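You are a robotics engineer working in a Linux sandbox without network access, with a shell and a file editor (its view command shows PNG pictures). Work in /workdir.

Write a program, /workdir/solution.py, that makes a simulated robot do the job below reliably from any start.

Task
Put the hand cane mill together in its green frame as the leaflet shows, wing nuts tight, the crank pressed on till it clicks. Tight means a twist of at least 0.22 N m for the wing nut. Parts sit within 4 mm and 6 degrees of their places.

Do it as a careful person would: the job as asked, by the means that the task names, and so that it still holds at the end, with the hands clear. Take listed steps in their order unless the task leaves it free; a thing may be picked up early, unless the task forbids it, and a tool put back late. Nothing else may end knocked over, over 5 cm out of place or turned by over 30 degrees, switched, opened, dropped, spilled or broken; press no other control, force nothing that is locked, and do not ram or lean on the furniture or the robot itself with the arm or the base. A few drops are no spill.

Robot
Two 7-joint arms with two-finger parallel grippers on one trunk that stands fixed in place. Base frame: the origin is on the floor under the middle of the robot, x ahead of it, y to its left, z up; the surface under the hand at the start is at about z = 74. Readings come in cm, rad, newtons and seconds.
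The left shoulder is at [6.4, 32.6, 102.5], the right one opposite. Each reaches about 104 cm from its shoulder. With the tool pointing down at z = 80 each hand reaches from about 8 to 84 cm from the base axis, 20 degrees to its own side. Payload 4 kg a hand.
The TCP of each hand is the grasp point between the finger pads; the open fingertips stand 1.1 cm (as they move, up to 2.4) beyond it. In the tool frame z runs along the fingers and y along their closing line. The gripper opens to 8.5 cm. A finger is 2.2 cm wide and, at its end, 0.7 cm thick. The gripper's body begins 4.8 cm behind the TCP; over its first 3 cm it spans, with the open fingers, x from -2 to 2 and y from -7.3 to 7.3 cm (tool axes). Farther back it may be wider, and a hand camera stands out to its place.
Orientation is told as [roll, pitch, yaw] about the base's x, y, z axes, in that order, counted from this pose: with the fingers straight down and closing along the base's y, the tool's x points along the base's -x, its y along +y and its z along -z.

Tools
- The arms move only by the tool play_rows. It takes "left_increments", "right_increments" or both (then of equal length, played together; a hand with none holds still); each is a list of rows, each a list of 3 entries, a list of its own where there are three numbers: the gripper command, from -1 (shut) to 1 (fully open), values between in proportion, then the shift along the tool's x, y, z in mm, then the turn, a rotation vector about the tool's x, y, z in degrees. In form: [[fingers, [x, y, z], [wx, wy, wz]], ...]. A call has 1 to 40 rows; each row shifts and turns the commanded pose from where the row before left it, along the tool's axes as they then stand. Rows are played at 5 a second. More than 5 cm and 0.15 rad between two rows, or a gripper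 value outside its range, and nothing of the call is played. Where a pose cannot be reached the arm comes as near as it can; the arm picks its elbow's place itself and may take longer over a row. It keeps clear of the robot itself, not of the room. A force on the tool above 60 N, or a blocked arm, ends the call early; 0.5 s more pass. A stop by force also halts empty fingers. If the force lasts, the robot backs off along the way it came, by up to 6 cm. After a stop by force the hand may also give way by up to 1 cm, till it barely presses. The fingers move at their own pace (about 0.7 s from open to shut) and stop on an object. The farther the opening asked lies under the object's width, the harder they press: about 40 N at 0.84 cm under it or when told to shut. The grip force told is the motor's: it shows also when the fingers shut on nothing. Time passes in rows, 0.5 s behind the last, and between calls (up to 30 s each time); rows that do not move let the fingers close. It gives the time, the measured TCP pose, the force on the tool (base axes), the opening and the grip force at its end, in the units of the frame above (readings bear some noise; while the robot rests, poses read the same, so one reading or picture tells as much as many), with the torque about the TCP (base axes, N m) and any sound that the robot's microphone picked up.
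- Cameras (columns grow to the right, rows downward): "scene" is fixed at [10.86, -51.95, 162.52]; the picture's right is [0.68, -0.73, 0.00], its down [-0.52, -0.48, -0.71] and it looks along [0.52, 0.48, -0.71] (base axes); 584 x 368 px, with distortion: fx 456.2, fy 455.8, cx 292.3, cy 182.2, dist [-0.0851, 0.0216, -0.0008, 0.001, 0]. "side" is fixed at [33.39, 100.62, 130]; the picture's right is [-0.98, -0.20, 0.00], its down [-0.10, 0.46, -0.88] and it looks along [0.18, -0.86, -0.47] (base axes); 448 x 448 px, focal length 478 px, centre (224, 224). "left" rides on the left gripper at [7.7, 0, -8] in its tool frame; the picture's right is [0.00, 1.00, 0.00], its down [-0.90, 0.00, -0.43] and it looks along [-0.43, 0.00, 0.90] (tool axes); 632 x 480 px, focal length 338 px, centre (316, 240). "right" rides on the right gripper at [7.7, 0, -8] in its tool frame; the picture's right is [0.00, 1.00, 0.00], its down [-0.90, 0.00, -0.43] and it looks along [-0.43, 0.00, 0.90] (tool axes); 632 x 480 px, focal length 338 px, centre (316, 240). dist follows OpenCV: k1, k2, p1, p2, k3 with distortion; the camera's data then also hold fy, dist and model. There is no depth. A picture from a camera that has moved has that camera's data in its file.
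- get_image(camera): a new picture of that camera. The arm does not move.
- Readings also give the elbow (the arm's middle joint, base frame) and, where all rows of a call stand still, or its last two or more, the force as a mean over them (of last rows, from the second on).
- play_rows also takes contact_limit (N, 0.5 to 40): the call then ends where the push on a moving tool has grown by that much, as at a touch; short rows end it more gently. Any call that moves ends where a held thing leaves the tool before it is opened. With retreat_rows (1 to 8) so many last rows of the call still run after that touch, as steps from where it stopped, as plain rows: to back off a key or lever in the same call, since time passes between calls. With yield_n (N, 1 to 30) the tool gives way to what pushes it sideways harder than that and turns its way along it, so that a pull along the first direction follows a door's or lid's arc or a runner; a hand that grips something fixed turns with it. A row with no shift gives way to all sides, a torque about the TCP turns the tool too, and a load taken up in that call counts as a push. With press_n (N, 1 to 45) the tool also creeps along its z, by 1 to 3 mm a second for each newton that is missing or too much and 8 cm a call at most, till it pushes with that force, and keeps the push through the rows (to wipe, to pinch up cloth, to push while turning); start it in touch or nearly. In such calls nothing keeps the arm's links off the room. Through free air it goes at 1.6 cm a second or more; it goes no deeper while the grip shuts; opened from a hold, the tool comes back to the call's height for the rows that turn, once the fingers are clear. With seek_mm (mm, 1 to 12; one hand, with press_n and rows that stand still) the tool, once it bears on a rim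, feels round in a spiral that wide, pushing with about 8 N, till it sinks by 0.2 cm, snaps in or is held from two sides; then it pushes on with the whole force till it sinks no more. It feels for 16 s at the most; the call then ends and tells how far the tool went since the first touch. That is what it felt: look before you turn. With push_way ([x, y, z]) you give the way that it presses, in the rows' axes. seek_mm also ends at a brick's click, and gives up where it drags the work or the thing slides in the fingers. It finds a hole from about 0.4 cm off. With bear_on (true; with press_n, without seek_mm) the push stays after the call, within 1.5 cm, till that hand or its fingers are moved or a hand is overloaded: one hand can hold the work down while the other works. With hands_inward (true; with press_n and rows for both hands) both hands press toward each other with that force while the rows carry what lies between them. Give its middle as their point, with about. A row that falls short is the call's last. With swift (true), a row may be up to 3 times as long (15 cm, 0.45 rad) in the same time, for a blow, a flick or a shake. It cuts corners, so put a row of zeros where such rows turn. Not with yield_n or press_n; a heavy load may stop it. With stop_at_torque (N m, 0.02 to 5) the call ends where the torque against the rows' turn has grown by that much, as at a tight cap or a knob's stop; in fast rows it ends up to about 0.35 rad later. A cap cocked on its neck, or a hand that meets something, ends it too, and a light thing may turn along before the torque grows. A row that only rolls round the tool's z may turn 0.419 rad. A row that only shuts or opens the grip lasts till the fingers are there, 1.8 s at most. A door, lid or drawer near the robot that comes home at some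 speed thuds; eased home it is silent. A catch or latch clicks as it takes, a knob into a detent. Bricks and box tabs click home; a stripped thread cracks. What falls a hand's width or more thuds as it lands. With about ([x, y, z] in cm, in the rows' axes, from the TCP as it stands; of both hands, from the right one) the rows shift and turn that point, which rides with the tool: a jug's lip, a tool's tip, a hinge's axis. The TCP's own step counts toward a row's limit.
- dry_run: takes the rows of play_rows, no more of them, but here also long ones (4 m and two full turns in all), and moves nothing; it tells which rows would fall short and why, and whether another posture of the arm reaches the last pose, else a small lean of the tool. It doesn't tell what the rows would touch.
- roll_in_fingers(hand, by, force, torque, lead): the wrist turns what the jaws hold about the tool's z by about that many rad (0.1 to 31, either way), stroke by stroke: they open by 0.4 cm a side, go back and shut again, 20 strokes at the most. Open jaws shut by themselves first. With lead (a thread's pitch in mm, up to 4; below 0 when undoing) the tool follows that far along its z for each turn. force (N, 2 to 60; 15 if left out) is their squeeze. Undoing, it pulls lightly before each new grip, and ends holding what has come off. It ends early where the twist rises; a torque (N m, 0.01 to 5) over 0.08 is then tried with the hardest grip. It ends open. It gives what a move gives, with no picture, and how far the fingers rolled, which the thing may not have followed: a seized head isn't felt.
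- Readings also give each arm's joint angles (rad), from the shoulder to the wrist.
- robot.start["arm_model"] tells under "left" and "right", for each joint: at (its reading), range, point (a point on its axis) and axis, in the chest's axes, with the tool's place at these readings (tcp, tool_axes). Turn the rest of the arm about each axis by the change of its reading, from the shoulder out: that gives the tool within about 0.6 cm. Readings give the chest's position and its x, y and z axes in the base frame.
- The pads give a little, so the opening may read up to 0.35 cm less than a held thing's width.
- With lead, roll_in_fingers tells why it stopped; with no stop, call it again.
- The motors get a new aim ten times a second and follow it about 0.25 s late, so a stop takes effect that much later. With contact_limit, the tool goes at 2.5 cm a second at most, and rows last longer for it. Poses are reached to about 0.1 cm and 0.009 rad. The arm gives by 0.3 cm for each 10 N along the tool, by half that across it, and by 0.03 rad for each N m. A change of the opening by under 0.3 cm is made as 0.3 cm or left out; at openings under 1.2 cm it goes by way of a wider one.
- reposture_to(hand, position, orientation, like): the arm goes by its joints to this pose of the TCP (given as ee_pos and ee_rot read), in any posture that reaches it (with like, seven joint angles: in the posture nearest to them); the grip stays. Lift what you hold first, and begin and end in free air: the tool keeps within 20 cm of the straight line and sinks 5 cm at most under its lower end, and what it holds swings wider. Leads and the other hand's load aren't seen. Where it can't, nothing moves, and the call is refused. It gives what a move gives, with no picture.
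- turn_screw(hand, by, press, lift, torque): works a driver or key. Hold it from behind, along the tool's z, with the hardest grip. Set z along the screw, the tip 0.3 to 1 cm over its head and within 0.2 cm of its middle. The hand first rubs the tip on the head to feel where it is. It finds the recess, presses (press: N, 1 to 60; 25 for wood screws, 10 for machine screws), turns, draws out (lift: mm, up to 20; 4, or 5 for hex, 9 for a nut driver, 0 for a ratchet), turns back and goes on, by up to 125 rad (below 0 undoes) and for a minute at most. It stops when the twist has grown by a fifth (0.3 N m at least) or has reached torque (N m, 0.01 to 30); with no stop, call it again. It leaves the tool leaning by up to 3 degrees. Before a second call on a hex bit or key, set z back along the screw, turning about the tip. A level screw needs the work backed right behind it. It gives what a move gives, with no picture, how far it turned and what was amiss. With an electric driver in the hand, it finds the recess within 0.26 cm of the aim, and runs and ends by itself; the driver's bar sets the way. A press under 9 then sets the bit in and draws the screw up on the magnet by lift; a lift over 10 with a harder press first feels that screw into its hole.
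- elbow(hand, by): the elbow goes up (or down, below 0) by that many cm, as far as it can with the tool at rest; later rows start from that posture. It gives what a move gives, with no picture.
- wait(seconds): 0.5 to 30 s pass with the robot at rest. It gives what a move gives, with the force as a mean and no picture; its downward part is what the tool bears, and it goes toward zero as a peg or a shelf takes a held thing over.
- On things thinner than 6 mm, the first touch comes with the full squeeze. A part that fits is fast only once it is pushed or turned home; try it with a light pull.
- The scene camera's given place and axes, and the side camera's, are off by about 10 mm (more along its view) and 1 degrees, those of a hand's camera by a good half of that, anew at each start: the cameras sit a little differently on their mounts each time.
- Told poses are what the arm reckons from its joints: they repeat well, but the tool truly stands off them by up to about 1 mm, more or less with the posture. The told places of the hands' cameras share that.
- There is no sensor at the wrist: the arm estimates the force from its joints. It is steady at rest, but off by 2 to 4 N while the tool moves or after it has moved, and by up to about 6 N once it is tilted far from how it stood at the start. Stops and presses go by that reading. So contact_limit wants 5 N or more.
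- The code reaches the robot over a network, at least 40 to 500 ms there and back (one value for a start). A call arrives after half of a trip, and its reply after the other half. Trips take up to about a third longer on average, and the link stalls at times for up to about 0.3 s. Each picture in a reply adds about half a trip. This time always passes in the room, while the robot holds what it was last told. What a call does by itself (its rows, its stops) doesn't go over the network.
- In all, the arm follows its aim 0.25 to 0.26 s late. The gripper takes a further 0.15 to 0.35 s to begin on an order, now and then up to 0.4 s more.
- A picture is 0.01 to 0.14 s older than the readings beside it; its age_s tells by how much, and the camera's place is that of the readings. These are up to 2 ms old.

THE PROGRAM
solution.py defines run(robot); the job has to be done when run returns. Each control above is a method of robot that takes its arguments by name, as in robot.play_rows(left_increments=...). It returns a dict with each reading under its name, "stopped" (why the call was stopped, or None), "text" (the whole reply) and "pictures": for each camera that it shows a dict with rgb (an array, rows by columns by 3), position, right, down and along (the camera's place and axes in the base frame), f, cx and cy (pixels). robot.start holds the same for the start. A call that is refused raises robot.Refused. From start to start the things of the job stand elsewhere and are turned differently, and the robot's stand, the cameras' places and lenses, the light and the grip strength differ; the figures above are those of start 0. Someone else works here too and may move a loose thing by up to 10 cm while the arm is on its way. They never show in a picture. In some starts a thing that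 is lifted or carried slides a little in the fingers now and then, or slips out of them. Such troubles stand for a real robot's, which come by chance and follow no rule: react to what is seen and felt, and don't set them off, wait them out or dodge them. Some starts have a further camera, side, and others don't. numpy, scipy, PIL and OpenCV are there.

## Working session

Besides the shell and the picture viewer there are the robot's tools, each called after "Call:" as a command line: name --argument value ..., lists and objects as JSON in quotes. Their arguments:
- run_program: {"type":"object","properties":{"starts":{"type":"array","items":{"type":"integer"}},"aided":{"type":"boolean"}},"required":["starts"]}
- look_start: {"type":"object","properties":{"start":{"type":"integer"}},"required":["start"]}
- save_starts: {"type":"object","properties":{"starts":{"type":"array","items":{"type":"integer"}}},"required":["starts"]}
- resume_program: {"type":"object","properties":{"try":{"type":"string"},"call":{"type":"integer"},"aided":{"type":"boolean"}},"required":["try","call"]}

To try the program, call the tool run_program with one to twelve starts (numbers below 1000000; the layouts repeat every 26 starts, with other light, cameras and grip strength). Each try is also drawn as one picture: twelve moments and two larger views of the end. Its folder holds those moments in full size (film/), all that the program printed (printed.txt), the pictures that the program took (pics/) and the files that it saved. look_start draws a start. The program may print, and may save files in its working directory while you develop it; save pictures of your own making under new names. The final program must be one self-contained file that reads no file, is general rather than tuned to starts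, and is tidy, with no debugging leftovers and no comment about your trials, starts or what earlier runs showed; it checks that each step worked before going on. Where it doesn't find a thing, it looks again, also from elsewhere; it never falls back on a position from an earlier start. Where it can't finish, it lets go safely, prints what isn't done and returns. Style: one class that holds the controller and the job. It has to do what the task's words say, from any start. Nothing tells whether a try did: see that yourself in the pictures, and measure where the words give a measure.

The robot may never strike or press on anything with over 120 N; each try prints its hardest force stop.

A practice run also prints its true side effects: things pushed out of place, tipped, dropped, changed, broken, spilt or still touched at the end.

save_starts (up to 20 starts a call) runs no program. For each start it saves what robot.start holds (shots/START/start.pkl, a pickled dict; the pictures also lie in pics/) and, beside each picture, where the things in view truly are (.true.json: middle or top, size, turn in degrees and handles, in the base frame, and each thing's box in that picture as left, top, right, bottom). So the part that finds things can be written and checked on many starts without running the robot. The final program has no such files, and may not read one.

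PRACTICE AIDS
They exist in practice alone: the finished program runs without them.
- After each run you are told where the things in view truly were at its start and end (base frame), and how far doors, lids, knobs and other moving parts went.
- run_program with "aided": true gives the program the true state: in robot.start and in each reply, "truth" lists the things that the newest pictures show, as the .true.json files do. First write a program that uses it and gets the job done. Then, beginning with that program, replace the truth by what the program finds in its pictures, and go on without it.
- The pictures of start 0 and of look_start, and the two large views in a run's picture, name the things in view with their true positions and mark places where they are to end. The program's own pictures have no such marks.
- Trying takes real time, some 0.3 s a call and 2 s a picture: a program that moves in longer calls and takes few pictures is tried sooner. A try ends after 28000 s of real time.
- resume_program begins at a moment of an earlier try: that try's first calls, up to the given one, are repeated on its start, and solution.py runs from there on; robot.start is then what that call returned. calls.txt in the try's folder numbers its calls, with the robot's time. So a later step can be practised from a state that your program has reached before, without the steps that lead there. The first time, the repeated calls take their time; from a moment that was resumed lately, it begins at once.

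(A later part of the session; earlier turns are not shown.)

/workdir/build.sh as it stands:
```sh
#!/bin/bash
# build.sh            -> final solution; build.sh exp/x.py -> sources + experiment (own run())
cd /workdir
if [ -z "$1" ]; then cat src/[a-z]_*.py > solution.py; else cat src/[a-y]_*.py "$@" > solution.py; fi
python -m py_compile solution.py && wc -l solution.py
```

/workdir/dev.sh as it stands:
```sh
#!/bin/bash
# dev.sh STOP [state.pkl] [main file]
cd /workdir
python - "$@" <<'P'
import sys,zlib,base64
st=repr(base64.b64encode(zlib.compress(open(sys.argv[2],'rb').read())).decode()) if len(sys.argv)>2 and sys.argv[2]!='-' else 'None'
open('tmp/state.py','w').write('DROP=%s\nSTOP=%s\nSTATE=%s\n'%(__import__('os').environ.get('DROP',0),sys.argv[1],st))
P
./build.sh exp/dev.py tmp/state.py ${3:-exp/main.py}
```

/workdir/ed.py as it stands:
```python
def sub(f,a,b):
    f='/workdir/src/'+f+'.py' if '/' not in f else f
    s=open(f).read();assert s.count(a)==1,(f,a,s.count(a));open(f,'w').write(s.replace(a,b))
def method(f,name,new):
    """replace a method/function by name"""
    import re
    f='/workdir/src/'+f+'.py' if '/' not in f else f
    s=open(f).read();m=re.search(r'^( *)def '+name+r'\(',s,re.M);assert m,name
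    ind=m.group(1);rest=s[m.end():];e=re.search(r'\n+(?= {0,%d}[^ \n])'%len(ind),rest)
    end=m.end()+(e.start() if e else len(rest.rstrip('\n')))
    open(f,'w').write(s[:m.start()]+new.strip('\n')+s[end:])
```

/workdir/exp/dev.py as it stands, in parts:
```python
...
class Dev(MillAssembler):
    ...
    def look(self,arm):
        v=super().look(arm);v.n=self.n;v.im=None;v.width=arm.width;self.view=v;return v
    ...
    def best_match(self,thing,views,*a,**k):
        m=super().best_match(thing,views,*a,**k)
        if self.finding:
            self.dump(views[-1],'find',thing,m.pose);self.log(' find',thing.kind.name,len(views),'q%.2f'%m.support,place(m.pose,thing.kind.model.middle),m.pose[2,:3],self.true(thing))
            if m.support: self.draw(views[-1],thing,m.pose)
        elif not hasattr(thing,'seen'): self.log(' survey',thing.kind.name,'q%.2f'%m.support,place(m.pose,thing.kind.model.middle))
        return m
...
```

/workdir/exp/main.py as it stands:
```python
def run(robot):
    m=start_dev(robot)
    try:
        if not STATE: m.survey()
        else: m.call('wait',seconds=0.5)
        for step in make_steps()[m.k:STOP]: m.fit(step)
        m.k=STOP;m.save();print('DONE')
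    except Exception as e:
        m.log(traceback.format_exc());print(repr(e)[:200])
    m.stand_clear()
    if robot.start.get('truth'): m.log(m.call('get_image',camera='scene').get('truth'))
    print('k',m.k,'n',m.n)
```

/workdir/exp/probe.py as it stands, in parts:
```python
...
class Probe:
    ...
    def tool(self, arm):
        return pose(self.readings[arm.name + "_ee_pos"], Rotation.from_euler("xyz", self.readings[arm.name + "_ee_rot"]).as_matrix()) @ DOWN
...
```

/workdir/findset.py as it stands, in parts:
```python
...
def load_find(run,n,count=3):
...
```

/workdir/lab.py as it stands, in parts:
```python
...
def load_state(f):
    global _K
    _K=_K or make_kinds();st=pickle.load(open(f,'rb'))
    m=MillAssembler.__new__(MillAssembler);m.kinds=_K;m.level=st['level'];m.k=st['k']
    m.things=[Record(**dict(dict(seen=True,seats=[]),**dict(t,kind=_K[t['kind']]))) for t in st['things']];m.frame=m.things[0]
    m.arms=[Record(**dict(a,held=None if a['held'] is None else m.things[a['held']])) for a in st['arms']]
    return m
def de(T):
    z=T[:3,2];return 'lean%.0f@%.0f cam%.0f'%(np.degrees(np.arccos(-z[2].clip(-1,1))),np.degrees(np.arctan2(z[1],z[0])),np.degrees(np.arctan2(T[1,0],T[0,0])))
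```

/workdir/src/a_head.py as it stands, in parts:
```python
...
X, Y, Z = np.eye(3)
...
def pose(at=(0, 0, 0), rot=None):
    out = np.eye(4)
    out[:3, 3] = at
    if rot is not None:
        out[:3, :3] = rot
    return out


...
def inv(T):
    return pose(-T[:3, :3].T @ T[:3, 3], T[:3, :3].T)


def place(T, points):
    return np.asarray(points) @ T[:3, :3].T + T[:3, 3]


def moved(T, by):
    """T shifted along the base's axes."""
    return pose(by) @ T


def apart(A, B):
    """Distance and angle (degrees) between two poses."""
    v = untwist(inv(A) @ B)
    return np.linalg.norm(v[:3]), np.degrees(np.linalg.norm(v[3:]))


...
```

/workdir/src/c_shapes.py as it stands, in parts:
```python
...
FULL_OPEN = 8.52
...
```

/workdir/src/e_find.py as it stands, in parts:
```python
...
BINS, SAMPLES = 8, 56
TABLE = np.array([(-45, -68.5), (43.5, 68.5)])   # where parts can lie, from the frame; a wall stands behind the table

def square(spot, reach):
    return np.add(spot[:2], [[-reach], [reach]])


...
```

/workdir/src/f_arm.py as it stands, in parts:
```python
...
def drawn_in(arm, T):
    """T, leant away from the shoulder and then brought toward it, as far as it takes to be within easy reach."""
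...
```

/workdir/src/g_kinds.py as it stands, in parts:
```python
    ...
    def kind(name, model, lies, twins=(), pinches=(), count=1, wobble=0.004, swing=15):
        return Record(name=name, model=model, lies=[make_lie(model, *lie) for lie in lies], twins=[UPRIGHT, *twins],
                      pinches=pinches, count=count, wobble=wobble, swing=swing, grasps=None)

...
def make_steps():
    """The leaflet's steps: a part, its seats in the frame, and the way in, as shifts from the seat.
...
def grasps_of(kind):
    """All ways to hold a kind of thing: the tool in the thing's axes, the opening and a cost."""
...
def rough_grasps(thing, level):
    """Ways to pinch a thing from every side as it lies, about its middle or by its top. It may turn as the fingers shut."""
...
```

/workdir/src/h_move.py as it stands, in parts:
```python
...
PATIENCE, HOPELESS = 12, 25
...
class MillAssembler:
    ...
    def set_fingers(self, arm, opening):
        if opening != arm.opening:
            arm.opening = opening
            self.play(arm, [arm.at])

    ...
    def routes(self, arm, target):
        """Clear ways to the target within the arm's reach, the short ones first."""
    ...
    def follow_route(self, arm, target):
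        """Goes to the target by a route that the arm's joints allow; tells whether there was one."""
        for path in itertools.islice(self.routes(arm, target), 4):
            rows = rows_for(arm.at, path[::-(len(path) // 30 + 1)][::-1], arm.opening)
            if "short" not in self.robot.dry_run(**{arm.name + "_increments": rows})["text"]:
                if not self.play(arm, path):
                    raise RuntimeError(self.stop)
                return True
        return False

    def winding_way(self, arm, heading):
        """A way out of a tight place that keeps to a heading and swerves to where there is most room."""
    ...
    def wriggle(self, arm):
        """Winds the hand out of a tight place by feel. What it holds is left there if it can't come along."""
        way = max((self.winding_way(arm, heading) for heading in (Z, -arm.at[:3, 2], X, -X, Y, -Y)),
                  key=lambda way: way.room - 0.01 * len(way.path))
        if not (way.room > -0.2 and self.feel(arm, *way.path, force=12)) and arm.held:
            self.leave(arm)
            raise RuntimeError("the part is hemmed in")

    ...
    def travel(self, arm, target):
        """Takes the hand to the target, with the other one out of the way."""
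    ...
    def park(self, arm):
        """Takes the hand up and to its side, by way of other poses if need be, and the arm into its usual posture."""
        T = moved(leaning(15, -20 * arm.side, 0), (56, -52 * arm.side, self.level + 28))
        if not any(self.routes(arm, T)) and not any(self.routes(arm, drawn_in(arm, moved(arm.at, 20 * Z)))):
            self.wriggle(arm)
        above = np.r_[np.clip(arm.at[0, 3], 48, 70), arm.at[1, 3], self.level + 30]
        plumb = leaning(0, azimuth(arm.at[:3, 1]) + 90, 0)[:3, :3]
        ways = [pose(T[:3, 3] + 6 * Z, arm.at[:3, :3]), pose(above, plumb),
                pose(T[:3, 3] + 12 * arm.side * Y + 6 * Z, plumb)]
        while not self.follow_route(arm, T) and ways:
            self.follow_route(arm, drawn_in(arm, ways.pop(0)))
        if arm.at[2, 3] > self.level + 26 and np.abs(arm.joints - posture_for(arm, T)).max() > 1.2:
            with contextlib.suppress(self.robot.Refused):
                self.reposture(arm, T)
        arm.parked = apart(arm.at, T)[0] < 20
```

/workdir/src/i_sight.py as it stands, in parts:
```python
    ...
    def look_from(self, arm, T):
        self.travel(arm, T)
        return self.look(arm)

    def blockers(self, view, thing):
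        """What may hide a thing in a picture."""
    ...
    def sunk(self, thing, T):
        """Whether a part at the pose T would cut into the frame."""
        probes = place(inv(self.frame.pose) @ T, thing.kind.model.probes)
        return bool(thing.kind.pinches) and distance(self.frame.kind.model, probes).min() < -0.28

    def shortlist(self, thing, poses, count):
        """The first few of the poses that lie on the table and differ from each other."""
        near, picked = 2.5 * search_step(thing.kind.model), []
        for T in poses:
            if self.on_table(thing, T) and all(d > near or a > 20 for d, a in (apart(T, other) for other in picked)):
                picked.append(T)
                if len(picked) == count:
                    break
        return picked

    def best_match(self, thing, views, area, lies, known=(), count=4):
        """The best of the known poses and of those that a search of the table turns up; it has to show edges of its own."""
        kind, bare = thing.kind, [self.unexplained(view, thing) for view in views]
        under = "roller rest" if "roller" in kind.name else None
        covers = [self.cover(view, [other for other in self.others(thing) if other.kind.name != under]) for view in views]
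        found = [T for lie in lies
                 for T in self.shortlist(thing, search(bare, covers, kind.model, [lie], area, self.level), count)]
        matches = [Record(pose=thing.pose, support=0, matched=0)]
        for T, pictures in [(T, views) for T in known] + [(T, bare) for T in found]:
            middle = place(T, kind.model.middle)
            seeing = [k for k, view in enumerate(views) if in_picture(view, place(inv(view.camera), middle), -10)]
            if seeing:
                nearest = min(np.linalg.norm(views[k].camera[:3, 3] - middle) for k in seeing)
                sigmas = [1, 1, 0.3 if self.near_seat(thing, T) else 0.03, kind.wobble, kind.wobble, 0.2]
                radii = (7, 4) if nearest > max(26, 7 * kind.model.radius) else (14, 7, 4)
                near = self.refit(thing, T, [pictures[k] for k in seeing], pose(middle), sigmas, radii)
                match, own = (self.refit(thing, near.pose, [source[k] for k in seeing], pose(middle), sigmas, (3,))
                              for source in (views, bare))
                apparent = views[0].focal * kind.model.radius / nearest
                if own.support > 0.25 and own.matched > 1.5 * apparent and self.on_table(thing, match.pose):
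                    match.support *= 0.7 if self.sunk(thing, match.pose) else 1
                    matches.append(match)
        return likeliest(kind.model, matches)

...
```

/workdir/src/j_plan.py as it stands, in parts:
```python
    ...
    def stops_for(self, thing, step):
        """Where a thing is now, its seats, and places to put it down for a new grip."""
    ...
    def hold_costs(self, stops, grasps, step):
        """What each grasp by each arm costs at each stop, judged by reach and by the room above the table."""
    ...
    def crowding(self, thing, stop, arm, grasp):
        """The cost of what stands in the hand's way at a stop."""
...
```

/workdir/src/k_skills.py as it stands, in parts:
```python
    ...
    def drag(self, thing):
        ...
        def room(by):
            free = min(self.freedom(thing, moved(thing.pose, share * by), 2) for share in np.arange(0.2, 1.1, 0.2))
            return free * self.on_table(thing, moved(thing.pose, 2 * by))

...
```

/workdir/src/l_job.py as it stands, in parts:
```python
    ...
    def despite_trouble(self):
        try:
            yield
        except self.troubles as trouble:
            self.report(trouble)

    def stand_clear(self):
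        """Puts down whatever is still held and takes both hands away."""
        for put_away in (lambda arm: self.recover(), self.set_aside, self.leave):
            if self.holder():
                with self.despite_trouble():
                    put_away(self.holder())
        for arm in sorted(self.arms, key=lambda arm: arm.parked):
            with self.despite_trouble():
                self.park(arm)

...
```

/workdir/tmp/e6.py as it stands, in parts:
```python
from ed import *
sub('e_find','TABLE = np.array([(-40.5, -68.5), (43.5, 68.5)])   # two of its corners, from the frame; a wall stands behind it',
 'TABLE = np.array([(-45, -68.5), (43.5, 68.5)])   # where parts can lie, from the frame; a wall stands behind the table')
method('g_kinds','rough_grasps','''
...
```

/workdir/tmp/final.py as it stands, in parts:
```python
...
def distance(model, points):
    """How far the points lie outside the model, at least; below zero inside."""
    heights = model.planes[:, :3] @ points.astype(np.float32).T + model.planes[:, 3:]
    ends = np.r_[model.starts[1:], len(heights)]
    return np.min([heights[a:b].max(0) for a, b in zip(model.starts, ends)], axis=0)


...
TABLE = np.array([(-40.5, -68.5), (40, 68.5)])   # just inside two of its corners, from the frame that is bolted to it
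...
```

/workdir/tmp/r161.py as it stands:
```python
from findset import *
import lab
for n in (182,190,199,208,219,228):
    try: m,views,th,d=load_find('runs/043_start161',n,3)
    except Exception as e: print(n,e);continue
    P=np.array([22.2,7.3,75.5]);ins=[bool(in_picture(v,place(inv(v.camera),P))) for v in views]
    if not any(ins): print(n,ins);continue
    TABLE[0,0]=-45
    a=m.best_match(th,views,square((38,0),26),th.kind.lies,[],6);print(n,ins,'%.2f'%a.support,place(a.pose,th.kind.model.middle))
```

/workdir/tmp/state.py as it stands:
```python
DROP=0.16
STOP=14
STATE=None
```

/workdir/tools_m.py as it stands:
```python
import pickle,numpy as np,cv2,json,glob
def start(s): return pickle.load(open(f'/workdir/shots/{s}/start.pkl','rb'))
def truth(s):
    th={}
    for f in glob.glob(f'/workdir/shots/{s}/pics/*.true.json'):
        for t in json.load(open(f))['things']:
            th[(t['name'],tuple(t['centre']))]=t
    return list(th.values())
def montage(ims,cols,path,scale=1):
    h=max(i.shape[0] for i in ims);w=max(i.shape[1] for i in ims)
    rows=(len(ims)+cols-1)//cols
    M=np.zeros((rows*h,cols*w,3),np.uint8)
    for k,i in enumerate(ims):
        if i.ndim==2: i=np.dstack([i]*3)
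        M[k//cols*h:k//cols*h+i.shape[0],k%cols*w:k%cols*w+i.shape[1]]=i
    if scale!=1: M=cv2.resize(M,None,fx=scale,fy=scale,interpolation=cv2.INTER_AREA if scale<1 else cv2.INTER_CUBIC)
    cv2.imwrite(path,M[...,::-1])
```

```bash
cd /workdir && cat > tmp/e7.py <<'E'
from ed import *
method('j_plan','plan_rough','''
    def plan_rough(self, thing, step):
        """Any grip that takes a thing up from where it lies, if there is one; from the side if it is upside down."""
        here, grasps = self.stops_for(thing, step)[0][0], grasps_of(thing.kind) + rough_grasps(thing, self.level)
        starts = [Record(pose=here.pose, path=path, cost=cost, seat=False)
                  for path, cost in ((here.path, 0), ([moved(here.pose, 0.3 * Z), here.pose], 4))]
        holds = list(itertools.product(starts, self.arms, grasps))
        costs = self.hold_costs(starts, grasps, step).ravel() + [8 * max(grasp.tool[2, 2] - 0.3, 0) for *_, grasp in holds]
        least, best = HOPELESS, None
        for cost, (start, arm, grasp) in sorted(zip(costs, holds), key=lambda entry: entry[0]):
            if cost < least and (cost := cost + self.crowding(thing, start, arm, grasp)) < least:
                least, best = cost, Record(arm=arm, grasp=grasp, start=start)
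        return best
''')
E
python tmp/e7.py; cat > tmp/blk3.py <<'E'
from lab import *
m=load_state('runs/043_start139/s0160.pkl');m.setbacks=[]
th=min((t for t in m.things if t.kind.name=='tall block'),key=lambda t:abs(t.pose[1,3]));step=make_steps()[3];P=th.pose
for _ in range(3):
    th.pose=P;t=time.time();leg=m.plan_rough(th,step)
    print(leg and (leg.arm.name,leg.grasp.width,leg.grasp.cost,de(th.pose@leg.grasp.tool),len(leg.start.path)),time.time()-t)
    arm=leg.arm;m.setbacks.append((arm,P@leg.grasp.tool));th.pose=leg.start.path[0];arm.held=th;arm.grip=Record(tool=leg.grasp.tool,width=leg.grasp.width);arm.at=th.pose@leg.grasp.tool
    print('route',any(m.routes(arm,drawn_in(arm, moved(arm.at, 20 * Z)))))
    for h in (Z,-arm.at[:3,2],X,-X,Y,-Y):
        t=time.time();w=m.winding_way(arm,h);p=w.path;print(h,'%.2f'%w.room,len(p),(p[-1]-p[0])[:3,3],np.round(apart(p[0],p[-1]),1),'%.1fs'%(time.time()-t))
    arm.held=None
E
export OMP_NUM_THREADS=1; time python -c "exec(open('tmp/blk3.py').read())"
```

```text
('left', 4.7, np.float64(8.399999999999999), 'lean65@6 cam6', 2) 13.747566223144531
route False
[0. 0. 1.] 0.27 12 [-2.326 -0.236  8.948] [9.2 3. ] 0.8s
[-0.901 -0.096  0.423] -0.15 12 [-6.663 -0.926  4.9  ] [8.3 2.4] 0.8s
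[1. 0. 0.] -1.00 11 [ 5.704  0.218 -1.534] [5.9 7.1] 0.4s
[-1. -0. -0.] -0.01 13 [-10.576   0.085   0.83 ] [10.6  4.8] 0.8s
[0. 1. 0.] -0.04 16 [-3.303 11.071  0.566] [11.6  7.7] 1.2s
[-0. -1. -0.] -1.00 8 [-0.435 -4.629  0.167] [4.7 3.9] 0.4s
('right', 4.7, np.float64(8.399999999999999), 'lean65@6 cam6', 2) 12.181705713272095
route False
[0. 0. 1.] 0.27 12 [-2.326 -0.236  8.948] [9.2 3. ] 0.7s
[-0.901 -0.096  0.423] -0.15 12 [-6.663 -0.926  4.9  ] [8.3 2.4] 0.8s
[1. 0. 0.] -1.00 11 [ 5.704  0.218 -1.534] [5.9 7.1] 0.4s
[-1. -0. -0.] -0.01 13 [-10.576   0.085   0.83 ] [10.6  4.8] 0.9s
[0. 1. 0.] -0.04 16 [-3.303 11.071  0.566] [11.6  7.7] 1.2s
[-0. -1. -0.] -1.00 8 [-0.435 -4.629  0.167] [4.7 3.9] 0.4s
('left', 3.3, np.float64(9.32), 'lean39@6 cam-174', 2) 14.1597261428833
route False
[0. 0. 1.] 0.28 11 [-1.968 -0.492  6.696] [7.  7.7] 0.7s
[-0.626 -0.067  0.777] 0.37 10 [-4.172 -0.64   6.131] [7.4 4.2] 0.7s
[1. 0. 0.] -1.00 11 [ 6.89  -0.492  0.826] [7.  9.7] 0.4s
[-1. -0. -0.] -0.14 14 [-10.378   0.452   0.282] [10.4  4.2] 0.9s
[0. 1. 0.] -1.00 7 [-0.25   4.773  0.311] [4.8 6.2] 0.3s
[-0. -1. -0.] -1.00 11 [-0.673 -5.646  0.19 ] [5.7 3.9] 0.5s
real	0m53.403s
user	0m52.881s
sys	0m0.152s
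```

```bash
cd /workdir && ./dev.sh 4 runs/043_start139/s0160.pkl
```

```text
1984 solution.py
```

Call:
resume_program --try "043_start139" --call 160

```text
start 139: the program ran to its end; ended at 591 s after 193 calls; force stops 0; side effects: none; picture: runs/044_start139/film.png
truly, at the start (base frame, cm): juice pan middle [69.3, 18.3, 75.6], turned 94.0 degrees; pulp strainer middle [76.4, 39.0, 75.4], turned 134.0 degrees; short roller middle [51.7, 23.5, 77.6], turned 150.0 degrees; long roller middle [43.9, 26.4, 77.6], turned 150.0 degrees; tall bearing block middle [63.5, -17.4, 76.3], turned -137.0 degrees; short bearing block middle [46.9, -33.3, 75.6], turned -108.0 degrees; tall bearing block middle [69.5, -28.1, 76.3], turned -34.0 degrees; short bearing block middle [79.1, -47.5, 75.6], turned -136.0 degrees; gear guard middle [71.3, -41.5, 79.5], turned -21.0 degrees; top bridge middle [76.4, -6.2, 75.3], turned 89.0 degrees; feed chute middle [89.9, -31.6, 75.0], turned -105.0 degrees; wing nut middle [47.0, -7.4, 74.6], turned 176.0 degrees; wing nut middle [59.1, -50.5, 74.6], turned 107.0 degrees; mill crank middle [57.6, -30.9, 75.2], turned -30.0 degrees; roller rest middle [47.7, 24.9, 75.9], turned -120.0 degrees
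truly, at the end (base frame, cm): juice pan middle [62.7, 0.1, 76.6], turned 90.0 degrees; pulp strainer middle [62.6, 0.3, 78.6], turned 90.0 degrees; short roller middle [64.0, 0.8, 82.5], turned -180.0 degrees; long roller middle [43.9, 26.4, 77.6], turned 150.0 degrees; tall bearing block middle [76.8, 25.5, 75.0], turned 23.0 degrees; short bearing block middle [46.9, -33.3, 75.6], turned -108.0 degrees; tall bearing block middle [69.5, -28.1, 76.3], turned -34.0 degrees; short bearing block middle [79.1, -47.5, 75.6], turned -136.0 degrees; gear guard middle [71.3, -41.5, 79.5], turned -21.0 degrees; top bridge middle [76.4, -6.2, 75.3], turned 89.0 degrees; feed chute middle [89.9, -31.6, 75.0], turned -105.0 degrees; wing nut middle [47.0, -7.4, 74.6], turned 176.0 degrees; wing nut middle [59.1, -50.5, 74.6], turned 107.0 degrees; mill crank middle [57.6, -30.9, 75.2], turned -30.0 degrees; roller rest middle [47.7, 24.9, 75.9], turned -120.0 degrees
183 stopped in row 22 (left hand): the held thing left the tool
228 there is no clear way for the hand
239 there is no clear way for the hand
250 there is no clear way for the hand
261 there is no clear way for the hand
272 there is no clear way for the hand
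283 there is no clear way for the hand
294 there is no clear way for the hand
305 there is no clear way for the hand
316 there is no clear way for the hand
327 there is no clear way for the hand
338 there is no clear way for the hand
349 there is no clear way for the hand
LookupError("the tall block isn't in its place")
k 3 n 353
```

```bash
cd /workdir && grep -v STATE runs/044_start139/log.txt | head -75 | cut -c1-220
```

```text
161 t367   wait None
161 t367 FIND tall block
163 t370  route left True [57.19  2.5  97.04] err [0.08 0.32] cpu0.0 4s [ 0.17  0.53 -0.56  1.58  0.47  0.7  -0.37]
166 t374  route left True [52.44  0.09 95.71] err [0.07 0.1 ] cpu0.0 4s [ 0.1   0.56 -0.81  1.7   0.78  0.72  0.5 ]
169 t380  route left True [57.04  7.82 95.71] err [0.1 0.2] cpu0.0 6s [ 0.26  0.45 -0.25  1.71  0.14  0.57 -1.25]
170 t380  find tall block 3 q0.77 [60.07  0.77 78.49] [0.05 1.   0.01] []
170 t380 PLAN none tall block
170 t380 ROUGH ('left', 4.8, array([ 0.9 ,  0.1 , -0.42]), array([ 0.11, -0.99,  0.  ])) cpu13.1
172 t403  route left True [49.71 -0.63 84.6 ] err [0.1  0.17] cpu0.0 23s [ 1.61  1.02  0.66  2.04 -1.49 -0.56  0.13]
173 t403  place tall block True q0.71 L697 [60.05  0.7  78.48] d [ 0.03 -0.01 -0.05] [ 0.1   0.39 -0.19]
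174 t406   rows 10 {'contact_limit': 7} [54.31, -0.3, 82.51] F [1.1, -2.0, 0.0] T 0.0 w 5.98 
175 t406  place tall block True q0.67 L797 [60.05  0.71 78.47] d [ 0.01 -0.02  0.01] [-0.03 -0.51 -0.19]
176 t409   rows 7 {'contact_limit': 7} [57.23, 0.22, 80.98] F [1.5, -1.1, 0.3] T -0.08 w 5.98 
177 t410   rows 4 {'contact_limit': 7} [57.8, 0.09, 80.75] F [1.1, -1.3, -1.1] T 0.08 w 5.98 
180 t414   rows 1 {'contact_limit': 25} [57.78, 0.13, 81.04] F [1.8, -2.2, -3.5] T 0.09 w 4.72 
180 t414 ASIDE
180 t414  route left False [62. 39. 84.] err [39.21 68.75] cpu0.2 0s [ 1.42  1.13  0.66  1.91 -1.24 -0.52 -0.03]
180 t414 WRIGGLE left True room 0.31
181 t424   rows 25 {'contact_limit': 12} [55.91, -0.07, 90.15] F [1.2, -0.9, -1.7] T -0.04 w 4.72 
181 t424  wriggled [-1.87 -0.2   9.11] room 1.50
183 t431   rows 22 {} [56.16, 52.0, 102.31] F [1.6, -1.5, 0.2] T -0.07 w 3.64 stopped in row 22 (left hand): the held thing left the tool; the commanded pose is now the measured one
183 t431   extra {'heard': 'thud, thud'}
183 t431 TROUBLE stopped in row 22 (left hand): the held thing left the tool ['File "solution.py", line 1001, in travel', 'File "solution.py", line 1015, in park', 'solution.py", line 1879, in follow_route', '"solution.p
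184 t433   wait None
185 t435   rows 10 {'contact_limit': 20} [56.19, 52.0, 107.29] F [1.8, -0.9, 0.0] T -0.12 w 0.0 
185 t435 FIND tall block
187 t437  route left True [52.64 50.94 94.94] err [0.1  0.27] cpu0.0 2s [-1.08  0.48 -0.98  1.93 -2.33 -0.62  2.42]
191 t443  route left True [51.59 45.71 93.61] err [0.16 0.34] cpu0.0 4s [-1.15  0.89 -1.58  2.02 -1.77 -1.15  3.06]
194 t449  route left True [48.36 54.11 93.61] err [0.11 0.17] cpu0.0 6s [-1.39  0.68 -1.35  2.02 -1.99 -0.79  1.  ]
195 t449  find tall block 3 q0.00 [55.78 52.14 76.4 ] [0. 0. 1.] []
195 t449  tumbled q0.00 [55.78 52.14 76.4 ] [0. 0. 1.] cpu12
197 t466  route left True [57.74 49.07 92.6 ] err [0.1  0.15] cpu0.0 17s [-1.08  0.89 -1.39  1.83 -1.82 -1.02  2.09]
200 t470  route left True [56.35 43.93 91.27] err [0.11 0.1 ] cpu0.0 4s [-0.98  1.21 -1.74  1.93 -1.54 -1.48  3.06]
203 t477  route left True [53.68 52.52 91.27] err [0.16 0.4 ] cpu0.0 6s [-1.21  1.25 -1.78  1.92 -1.57 -1.43  0.85]
204 t477  find tall block 3 q0.38 [77.09 27.67 75.56] [-1.  0.  0.] []
204 t477  tumbled q0.37 [76.96 27.28 76.1 ] [-0.97  0.04 -0.23] cpu12
206 t494  route left True [34.99 48.49 92.6 ] err [0.01 0.17] cpu0.0 17s [-1.44  1.12 -2.09  2.43 -1.81 -1.54  1.53]
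209 t498  route left True [34.42 40.33 96.55] err [0.06 0.3 ] cpu0.0 4s [-1.1   1.02 -2.25  2.4  -2.01 -1.72  2.42]
212 t504  route left True [27.89 52.55 96.55] err [0.11 0.23] cpu0.0 6s [-1.95  1.02 -2.25  2.4  -2.01 -1.37  0.75]
213 t504  find tall block 3 q0.63 [20.63 29.03 75.11] [-0.  1. -0.] []
213 t504 PLAN tall block left  w3.0 lean45@89 cam-91 -> lean45@-60 cam-60 [38.   42.   74.06] cpu2.1
216 t519  route left True [20.49 19.48 83.12] err [0.11 0.21] cpu0.1 15s [ 0.48  1.13 -1.15  2.06 -2.35 -1.62  2.49]
217 t519  place tall block False q0.11 L539 [20.63 29.03 75.11] d [0. 0. 0.] [0. 0. 0.]
217 t519 FIND tall block
218 t519   dry left hand would fall short: row 8, 9, 10, 11, 12, 13, 14, 15, 16, 17, 18, 19, 20 (row 8: joint 6, 7 at its end (1 is at the shoulder); short by 0.2 cm and 0.07 rad; no clear posture reaches the last p
219 t519   dry left hand would fall short: row 10, 11, 12, 13, 14, 15, 16, 17 (row 10: the arm would meet the robot's body; short by 1.6 cm and 0.175 rad; no clear posture reaches the last pose from here)
220 t519   dry left hand would fall short: row 7, 8, 9, 10, 11, 12, 13, 14, 15, 16, 17, 18, 19, 20, 21 (row 7: joint 6, 7 at its end (1 is at the shoulder); short by 0.2 cm and 0.07 rad; no clear posture reaches the
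221 t519   dry left hand would fall short: row 12, 13, 14, 15, 16, 17, 18 (row 12: the arm would meet the robot's body; short by 1.7 cm and 0.192 rad; no clear posture reaches the last pose from here)
221 t519  route left False [ 6.02 32.98 94.71] err [ 22.91 118.88] cpu0.1 0s 0
223 t526  route left True [ 56.    52.   102.06] err [0.18 0.31] cpu0.0 7s [-1.07  0.76 -1.37  1.48 -2.24 -1.29  2.49]
224 t537   reposture_to None
225 t537   dry left hand would fall short: row 16, 17, 18, 19, 20, 21, 22, 23, 24 (row 16: the arm would meet the robot's body; short by 3.3 cm and 0.052 rad; no clear posture reaches the last pose from here)
226 t537   dry left hand would fall short: row 16, 17, 18, 19, 20, 21, 22, 23 (row 16: the arm would meet the robot's body; short by 2.7 cm and 0.279 rad; no clear posture reaches the last pose from here)
227 t537   dry left hand would fall short: row 18, 19, 20, 21, 22, 23, 24, 25, 26 (row 18: the arm would meet the robot's body; short by 0.9 cm and 0.017 rad; no clear posture reaches the last pose from here)
228 t537   dry left hand would fall short: row 17, 18, 19, 20, 21, 22, 23, 24 (row 17: the arm would meet the robot's body; short by 3.0 cm and 0.332 rad; no clear posture reaches the last pose from here)
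228 t537  route left False [ 6.02 32.98 94.71] err [53.94 52.71] cpu0.1 0s [-0.71  0.43 -0.51  1.49  0.26  1.02 -0.19]
228 t537 TROUBLE there is no clear way for the hand ['ile "solution.py", line 1731, in advance', ' "solution.py", line 1910, in find_again', ' "solution.py", line 1281, in find_again', 'File "solution.py", line 1004, in 
229 t539   wait None
229 t539 FIND tall block
230 t539   dry left hand would fall short: row 16, 17, 18, 19, 20, 21, 22, 23, 24 (row 16: the arm would meet the robot's body; short by 3.3 cm and 0.052 rad; no clear posture reaches the last pose from here)
231 t539   dry left hand would fall short: row 16, 17, 18, 19, 20, 21, 22, 23 (row 16: the arm would meet the robot's body; short by 3.5 cm and 0.384 rad; no clear posture reaches the last pose from here)
232 t539   dry left hand would fall short: row 18, 19, 20, 21, 22, 23, 24, 25, 26 (row 18: the arm would meet the robot's body; short by 0.9 cm and 0.017 rad; no clear posture reaches the last pose from here)
233 t539   dry left hand would fall short: row 17, 18, 19, 20, 21, 22, 23, 24 (row 17: the arm would meet the robot's body; short by 3.0 cm and 0.332 rad; no clear posture reaches the last pose from here)
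233 t539  route left False [ 6.02 32.98 94.71] err [53.95 52.64] cpu0.1 0s [-0.71  0.43 -0.51  1.49  0.26  1.02 -0.19]
235 t541  route left True [ 56.    52.   102.06] err [0.08 0.29] cpu0.0 2s [-0.7   0.43 -0.5   1.49  0.27  1.02 -0.2 ]
236 t541   dry left hand would fall short: row 16, 17, 18, 19, 20, 21, 22, 23, 24 (row 16: the arm would meet the robot's body; short by 3.3 cm and 0.052 rad; no clear posture reaches the last pose from here)
237 t541   dry left hand would fall short: row 15, 16, 17, 18, 19, 20, 21, 22, 23 (row 15: the arm would meet the robot's body; short by 0.4 cm and 0.035 rad; no clear posture reaches the last pose from here)
238 t541   dry left hand would fall short: row 18, 19, 20, 21, 22, 23, 24, 25, 26 (row 18: the arm would meet the robot's body; short by 0.9 cm and 0.017 rad; no clear posture reaches the last pose from here)
239 t541   dry left hand would fall short: row 17, 18, 19, 20, 21, 22, 23, 24 (row 17: the arm would meet the robot's body; short by 3.1 cm and 0.332 rad; no clear posture reaches the last pose from here)
239 t541  route left False [ 6.02 32.98 94.71] err [54.05 52.78] cpu0.1 0s [-0.7   0.43 -0.5   1.49  0.27  1.02 -0.2 ]
239 t541 TROUBLE there is no clear way for the hand ['ile "solution.py", line 1731, in advance', ' "solution.py", line 1910, in find_again', ' "solution.py", line 1281, in find_again', 'File "solution.py", line 1004, in 
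240 t544   wait None
240 t544 FIND tall block
241 t544   dry left hand would fall short: row 16, 17, 18, 19, 20, 21, 22, 23, 24 (row 16: the arm would meet the robot's body; short by 3.3 cm and 0.052 rad; no clear posture reaches the last pose from here)
242 t544   dry left hand would fall short: row 16, 17, 18, 19, 20, 21, 22, 23 (row 16: the arm would meet the robot's body; short by 3.6 cm and 0.384 rad; no clear posture reaches the last pose from here)
```

```bash
cd /workdir && cat > tmp/e8.py <<'E'
from ed import *
sub('h_move','''        if not any(self.routes(arm, T)) and not any(self.routes(arm, drawn_in(arm, moved(arm.at, 20 * Z)))):
            self.wriggle(arm)
''','')
sub('h_move','''        for path in itertools.islice(self.routes(arm, target), 4):
''','''        if not any(any(self.routes(arm, T)) for T in (target, drawn_in(arm, moved(arm.at, 20 * Z)))):
            self.wriggle(arm)
        for path in itertools.islice(self.routes(arm, target), 4):
''')
sub('e_find','TABLE = np.array([(-45, -68.5), (43.5, 68.5)])   # where parts can lie, from the frame; a wall stands behind the table',
 'TABLE = np.array([(-40.5, -68.5), (43.5, 68.5)])   # two of its corners, from the frame; a wall stands behind it\nOVERHANG = 4')
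method('i_sight','on_table','''
    def on_table(self, thing, T, overhang=0):
        corners = place(T, thing.kind.model.corners)[:, :2] - self.frame.pose[:2, 3]
        return not thing.kind.pinches or ((corners > TABLE[0] - overhang) & (corners < TABLE[1] + overhang * Y[:2])).all()
''')
method('i_sight','sunk','''
    def doubtful(self, thing, T):
        """Whether a part at the pose T would cut into the frame or stand out over the table's edge."""
        probes = place(inv(self.frame.pose) @ T, thing.kind.model.probes)
        return not self.on_table(thing, T) or thing.kind.pinches and distance(self.frame.kind.model, probes).min() < -0.28
''')
sub('i_sight','self.sunk(thing','self.doubtful(thing')
sub('i_sight','if self.on_table(thing, T) and all(d > near','if self.on_table(thing, T, OVERHANG) and all(d > near')
sub('i_sight','''own.matched > 1.5 * apparent and self.on_table(thing, match.pose):''','''own.matched > 1.5 * apparent and self.on_table(thing, match.pose, OVERHANG):''')
sub('i_sight','''                self.travel(arm, T)
                self.set_fingers(arm, FULL_OPEN)
                views.append(self.look(arm))
''','''                with self.despite_trouble():
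                    self.travel(arm, T)
                    self.set_fingers(arm, FULL_OPEN)
                    views.append(self.look(arm))
''')
E
python tmp/e8.py; sed -i 's/^    TABLE\[0,0\]=-45//' tmp/r161.py; export OMP_NUM_THREADS=1; python -c "exec(open('tmp/r161.py').read())"; python -c "
from findset import *
m,views,th,d=load_find('runs/044_start139',213,3)
a=m.best_match(th,views,square((38,50),26),th.kind.lies,[],6);print('%.2f'%a.support,place(a.pose,th.kind.model.middle))
"; ./dev.sh 4 runs/043_start139/s0160.pkl
```

```text
182 [False, False, False]
190 [False, False, False]
199 [True, True, True] 0.59 [22.197  7.216 75.489]
208 [False, False, False]
219 [False, False, False]
228 [True, True, True] 0.54 [22.285  7.228 75.524]
0.25 [21.156 31.11  75.563]
1986 solution.py
```

Call:
resume_program --try "043_start139" --call 160

```text
start 139: the program ran to its end; ended at 715 s after 141 calls; force stops 0; side effects: none; picture: runs/045_start139/film.png
truly, at the start (base frame, cm): juice pan middle [69.3, 18.3, 75.6], turned 94.0 degrees; pulp strainer middle [76.4, 39.0, 75.4], turned 134.0 degrees; short roller middle [51.7, 23.5, 77.6], turned 150.0 degrees; long roller middle [43.9, 26.4, 77.6], turned 150.0 degrees; tall bearing block middle [63.5, -17.4, 76.3], turned -137.0 degrees; short bearing block middle [46.9, -33.3, 75.6], turned -108.0 degrees; tall bearing block middle [69.5, -28.1, 76.3], turned -34.0 degrees; short bearing block middle [79.1, -47.5, 75.6], turned -136.0 degrees; gear guard middle [71.3, -41.5, 79.5], turned -21.0 degrees; top bridge middle [76.4, -6.2, 75.3], turned 89.0 degrees; feed chute middle [89.9, -31.6, 75.0], turned -105.0 degrees; wing nut middle [47.0, -7.4, 74.6], turned 176.0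 degrees; wing nut middle [59.1, -50.5, 74.6], turned 107.0 degrees; mill crank middle [57.6, -30.9, 75.2], turned -30.0 degrees; roller rest middle [47.7, 24.9, 75.9], turned -120.0 degrees
truly, at the end (base frame, cm): juice pan middle [62.7, 0.1, 76.6], turned 90.0 degrees; pulp strainer middle [62.6, 0.2, 78.6], turned 91.0 degrees; short roller middle [64.0, 0.8, 82.5], turned -180.0 degrees; long roller middle [43.9, 26.4, 77.6], turned 150.0 degrees; tall bearing block middle [64.0, 5.6, 84.8], turned 90.0 degrees; short bearing block middle [46.9, -33.3, 75.6], turned -108.0 degrees; tall bearing block middle [69.5, -28.1, 76.3], turned -34.0 degrees; short bearing block middle [79.1, -47.5, 75.6], turned -136.0 degrees; gear guard middle [71.3, -41.5, 79.5], turned -21.0 degrees; top bridge middle [76.4, -6.2, 75.3], turned 89.0 degrees; feed chute middle [89.9, -31.6, 75.0], turned -105.0 degrees; wing nut middle [47.0, -7.4, 74.6], turned 176.0 degrees; wing nut middle [59.1, -50.5, 74.6], turned 107.0 degrees; mill crank middle [57.6, -30.9, 75.2], turned -30.0 degrees; roller rest middle [47.7, 24.9, 75.9], turned -120.0 degrees
184 the part is hemmed in
209 the fingers missed the tall block
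260 stopped in row 20 (left hand): the held thing left the tool
DONE
k 4 n 301
```

```bash
cd /workdir && cat build.sh && wc -l src/*.py && ps aux | grep python | head
```

```text
#!/bin/bash
# build.sh            -> final solution; build.sh exp/x.py -> sources + experiment (own run())
cd /workdir
if [ -z "$1" ]; then cat src/[a-z]_*.py > solution.py; else cat src/[a-y]_*.py "$@" > solution.py; fi
python -m py_compile solution.py && wc -l solution.py
   87 src/a_head.py
  102 src/b_model.py
  127 src/c_shapes.py
  122 src/d_see.py
  109 src/e_find.py
  124 src/f_arm.py
  165 src/g_kinds.py
  185 src/h_move.py
  309 src/i_sight.py
  141 src/j_plan.py
  255 src/k_skills.py
  117 src/l_job.py
    4 src/z_run.py
 1847 total
agent    24854  0.0  0.0   4320  2656 ?        S    05:51   0:00 grep python
```

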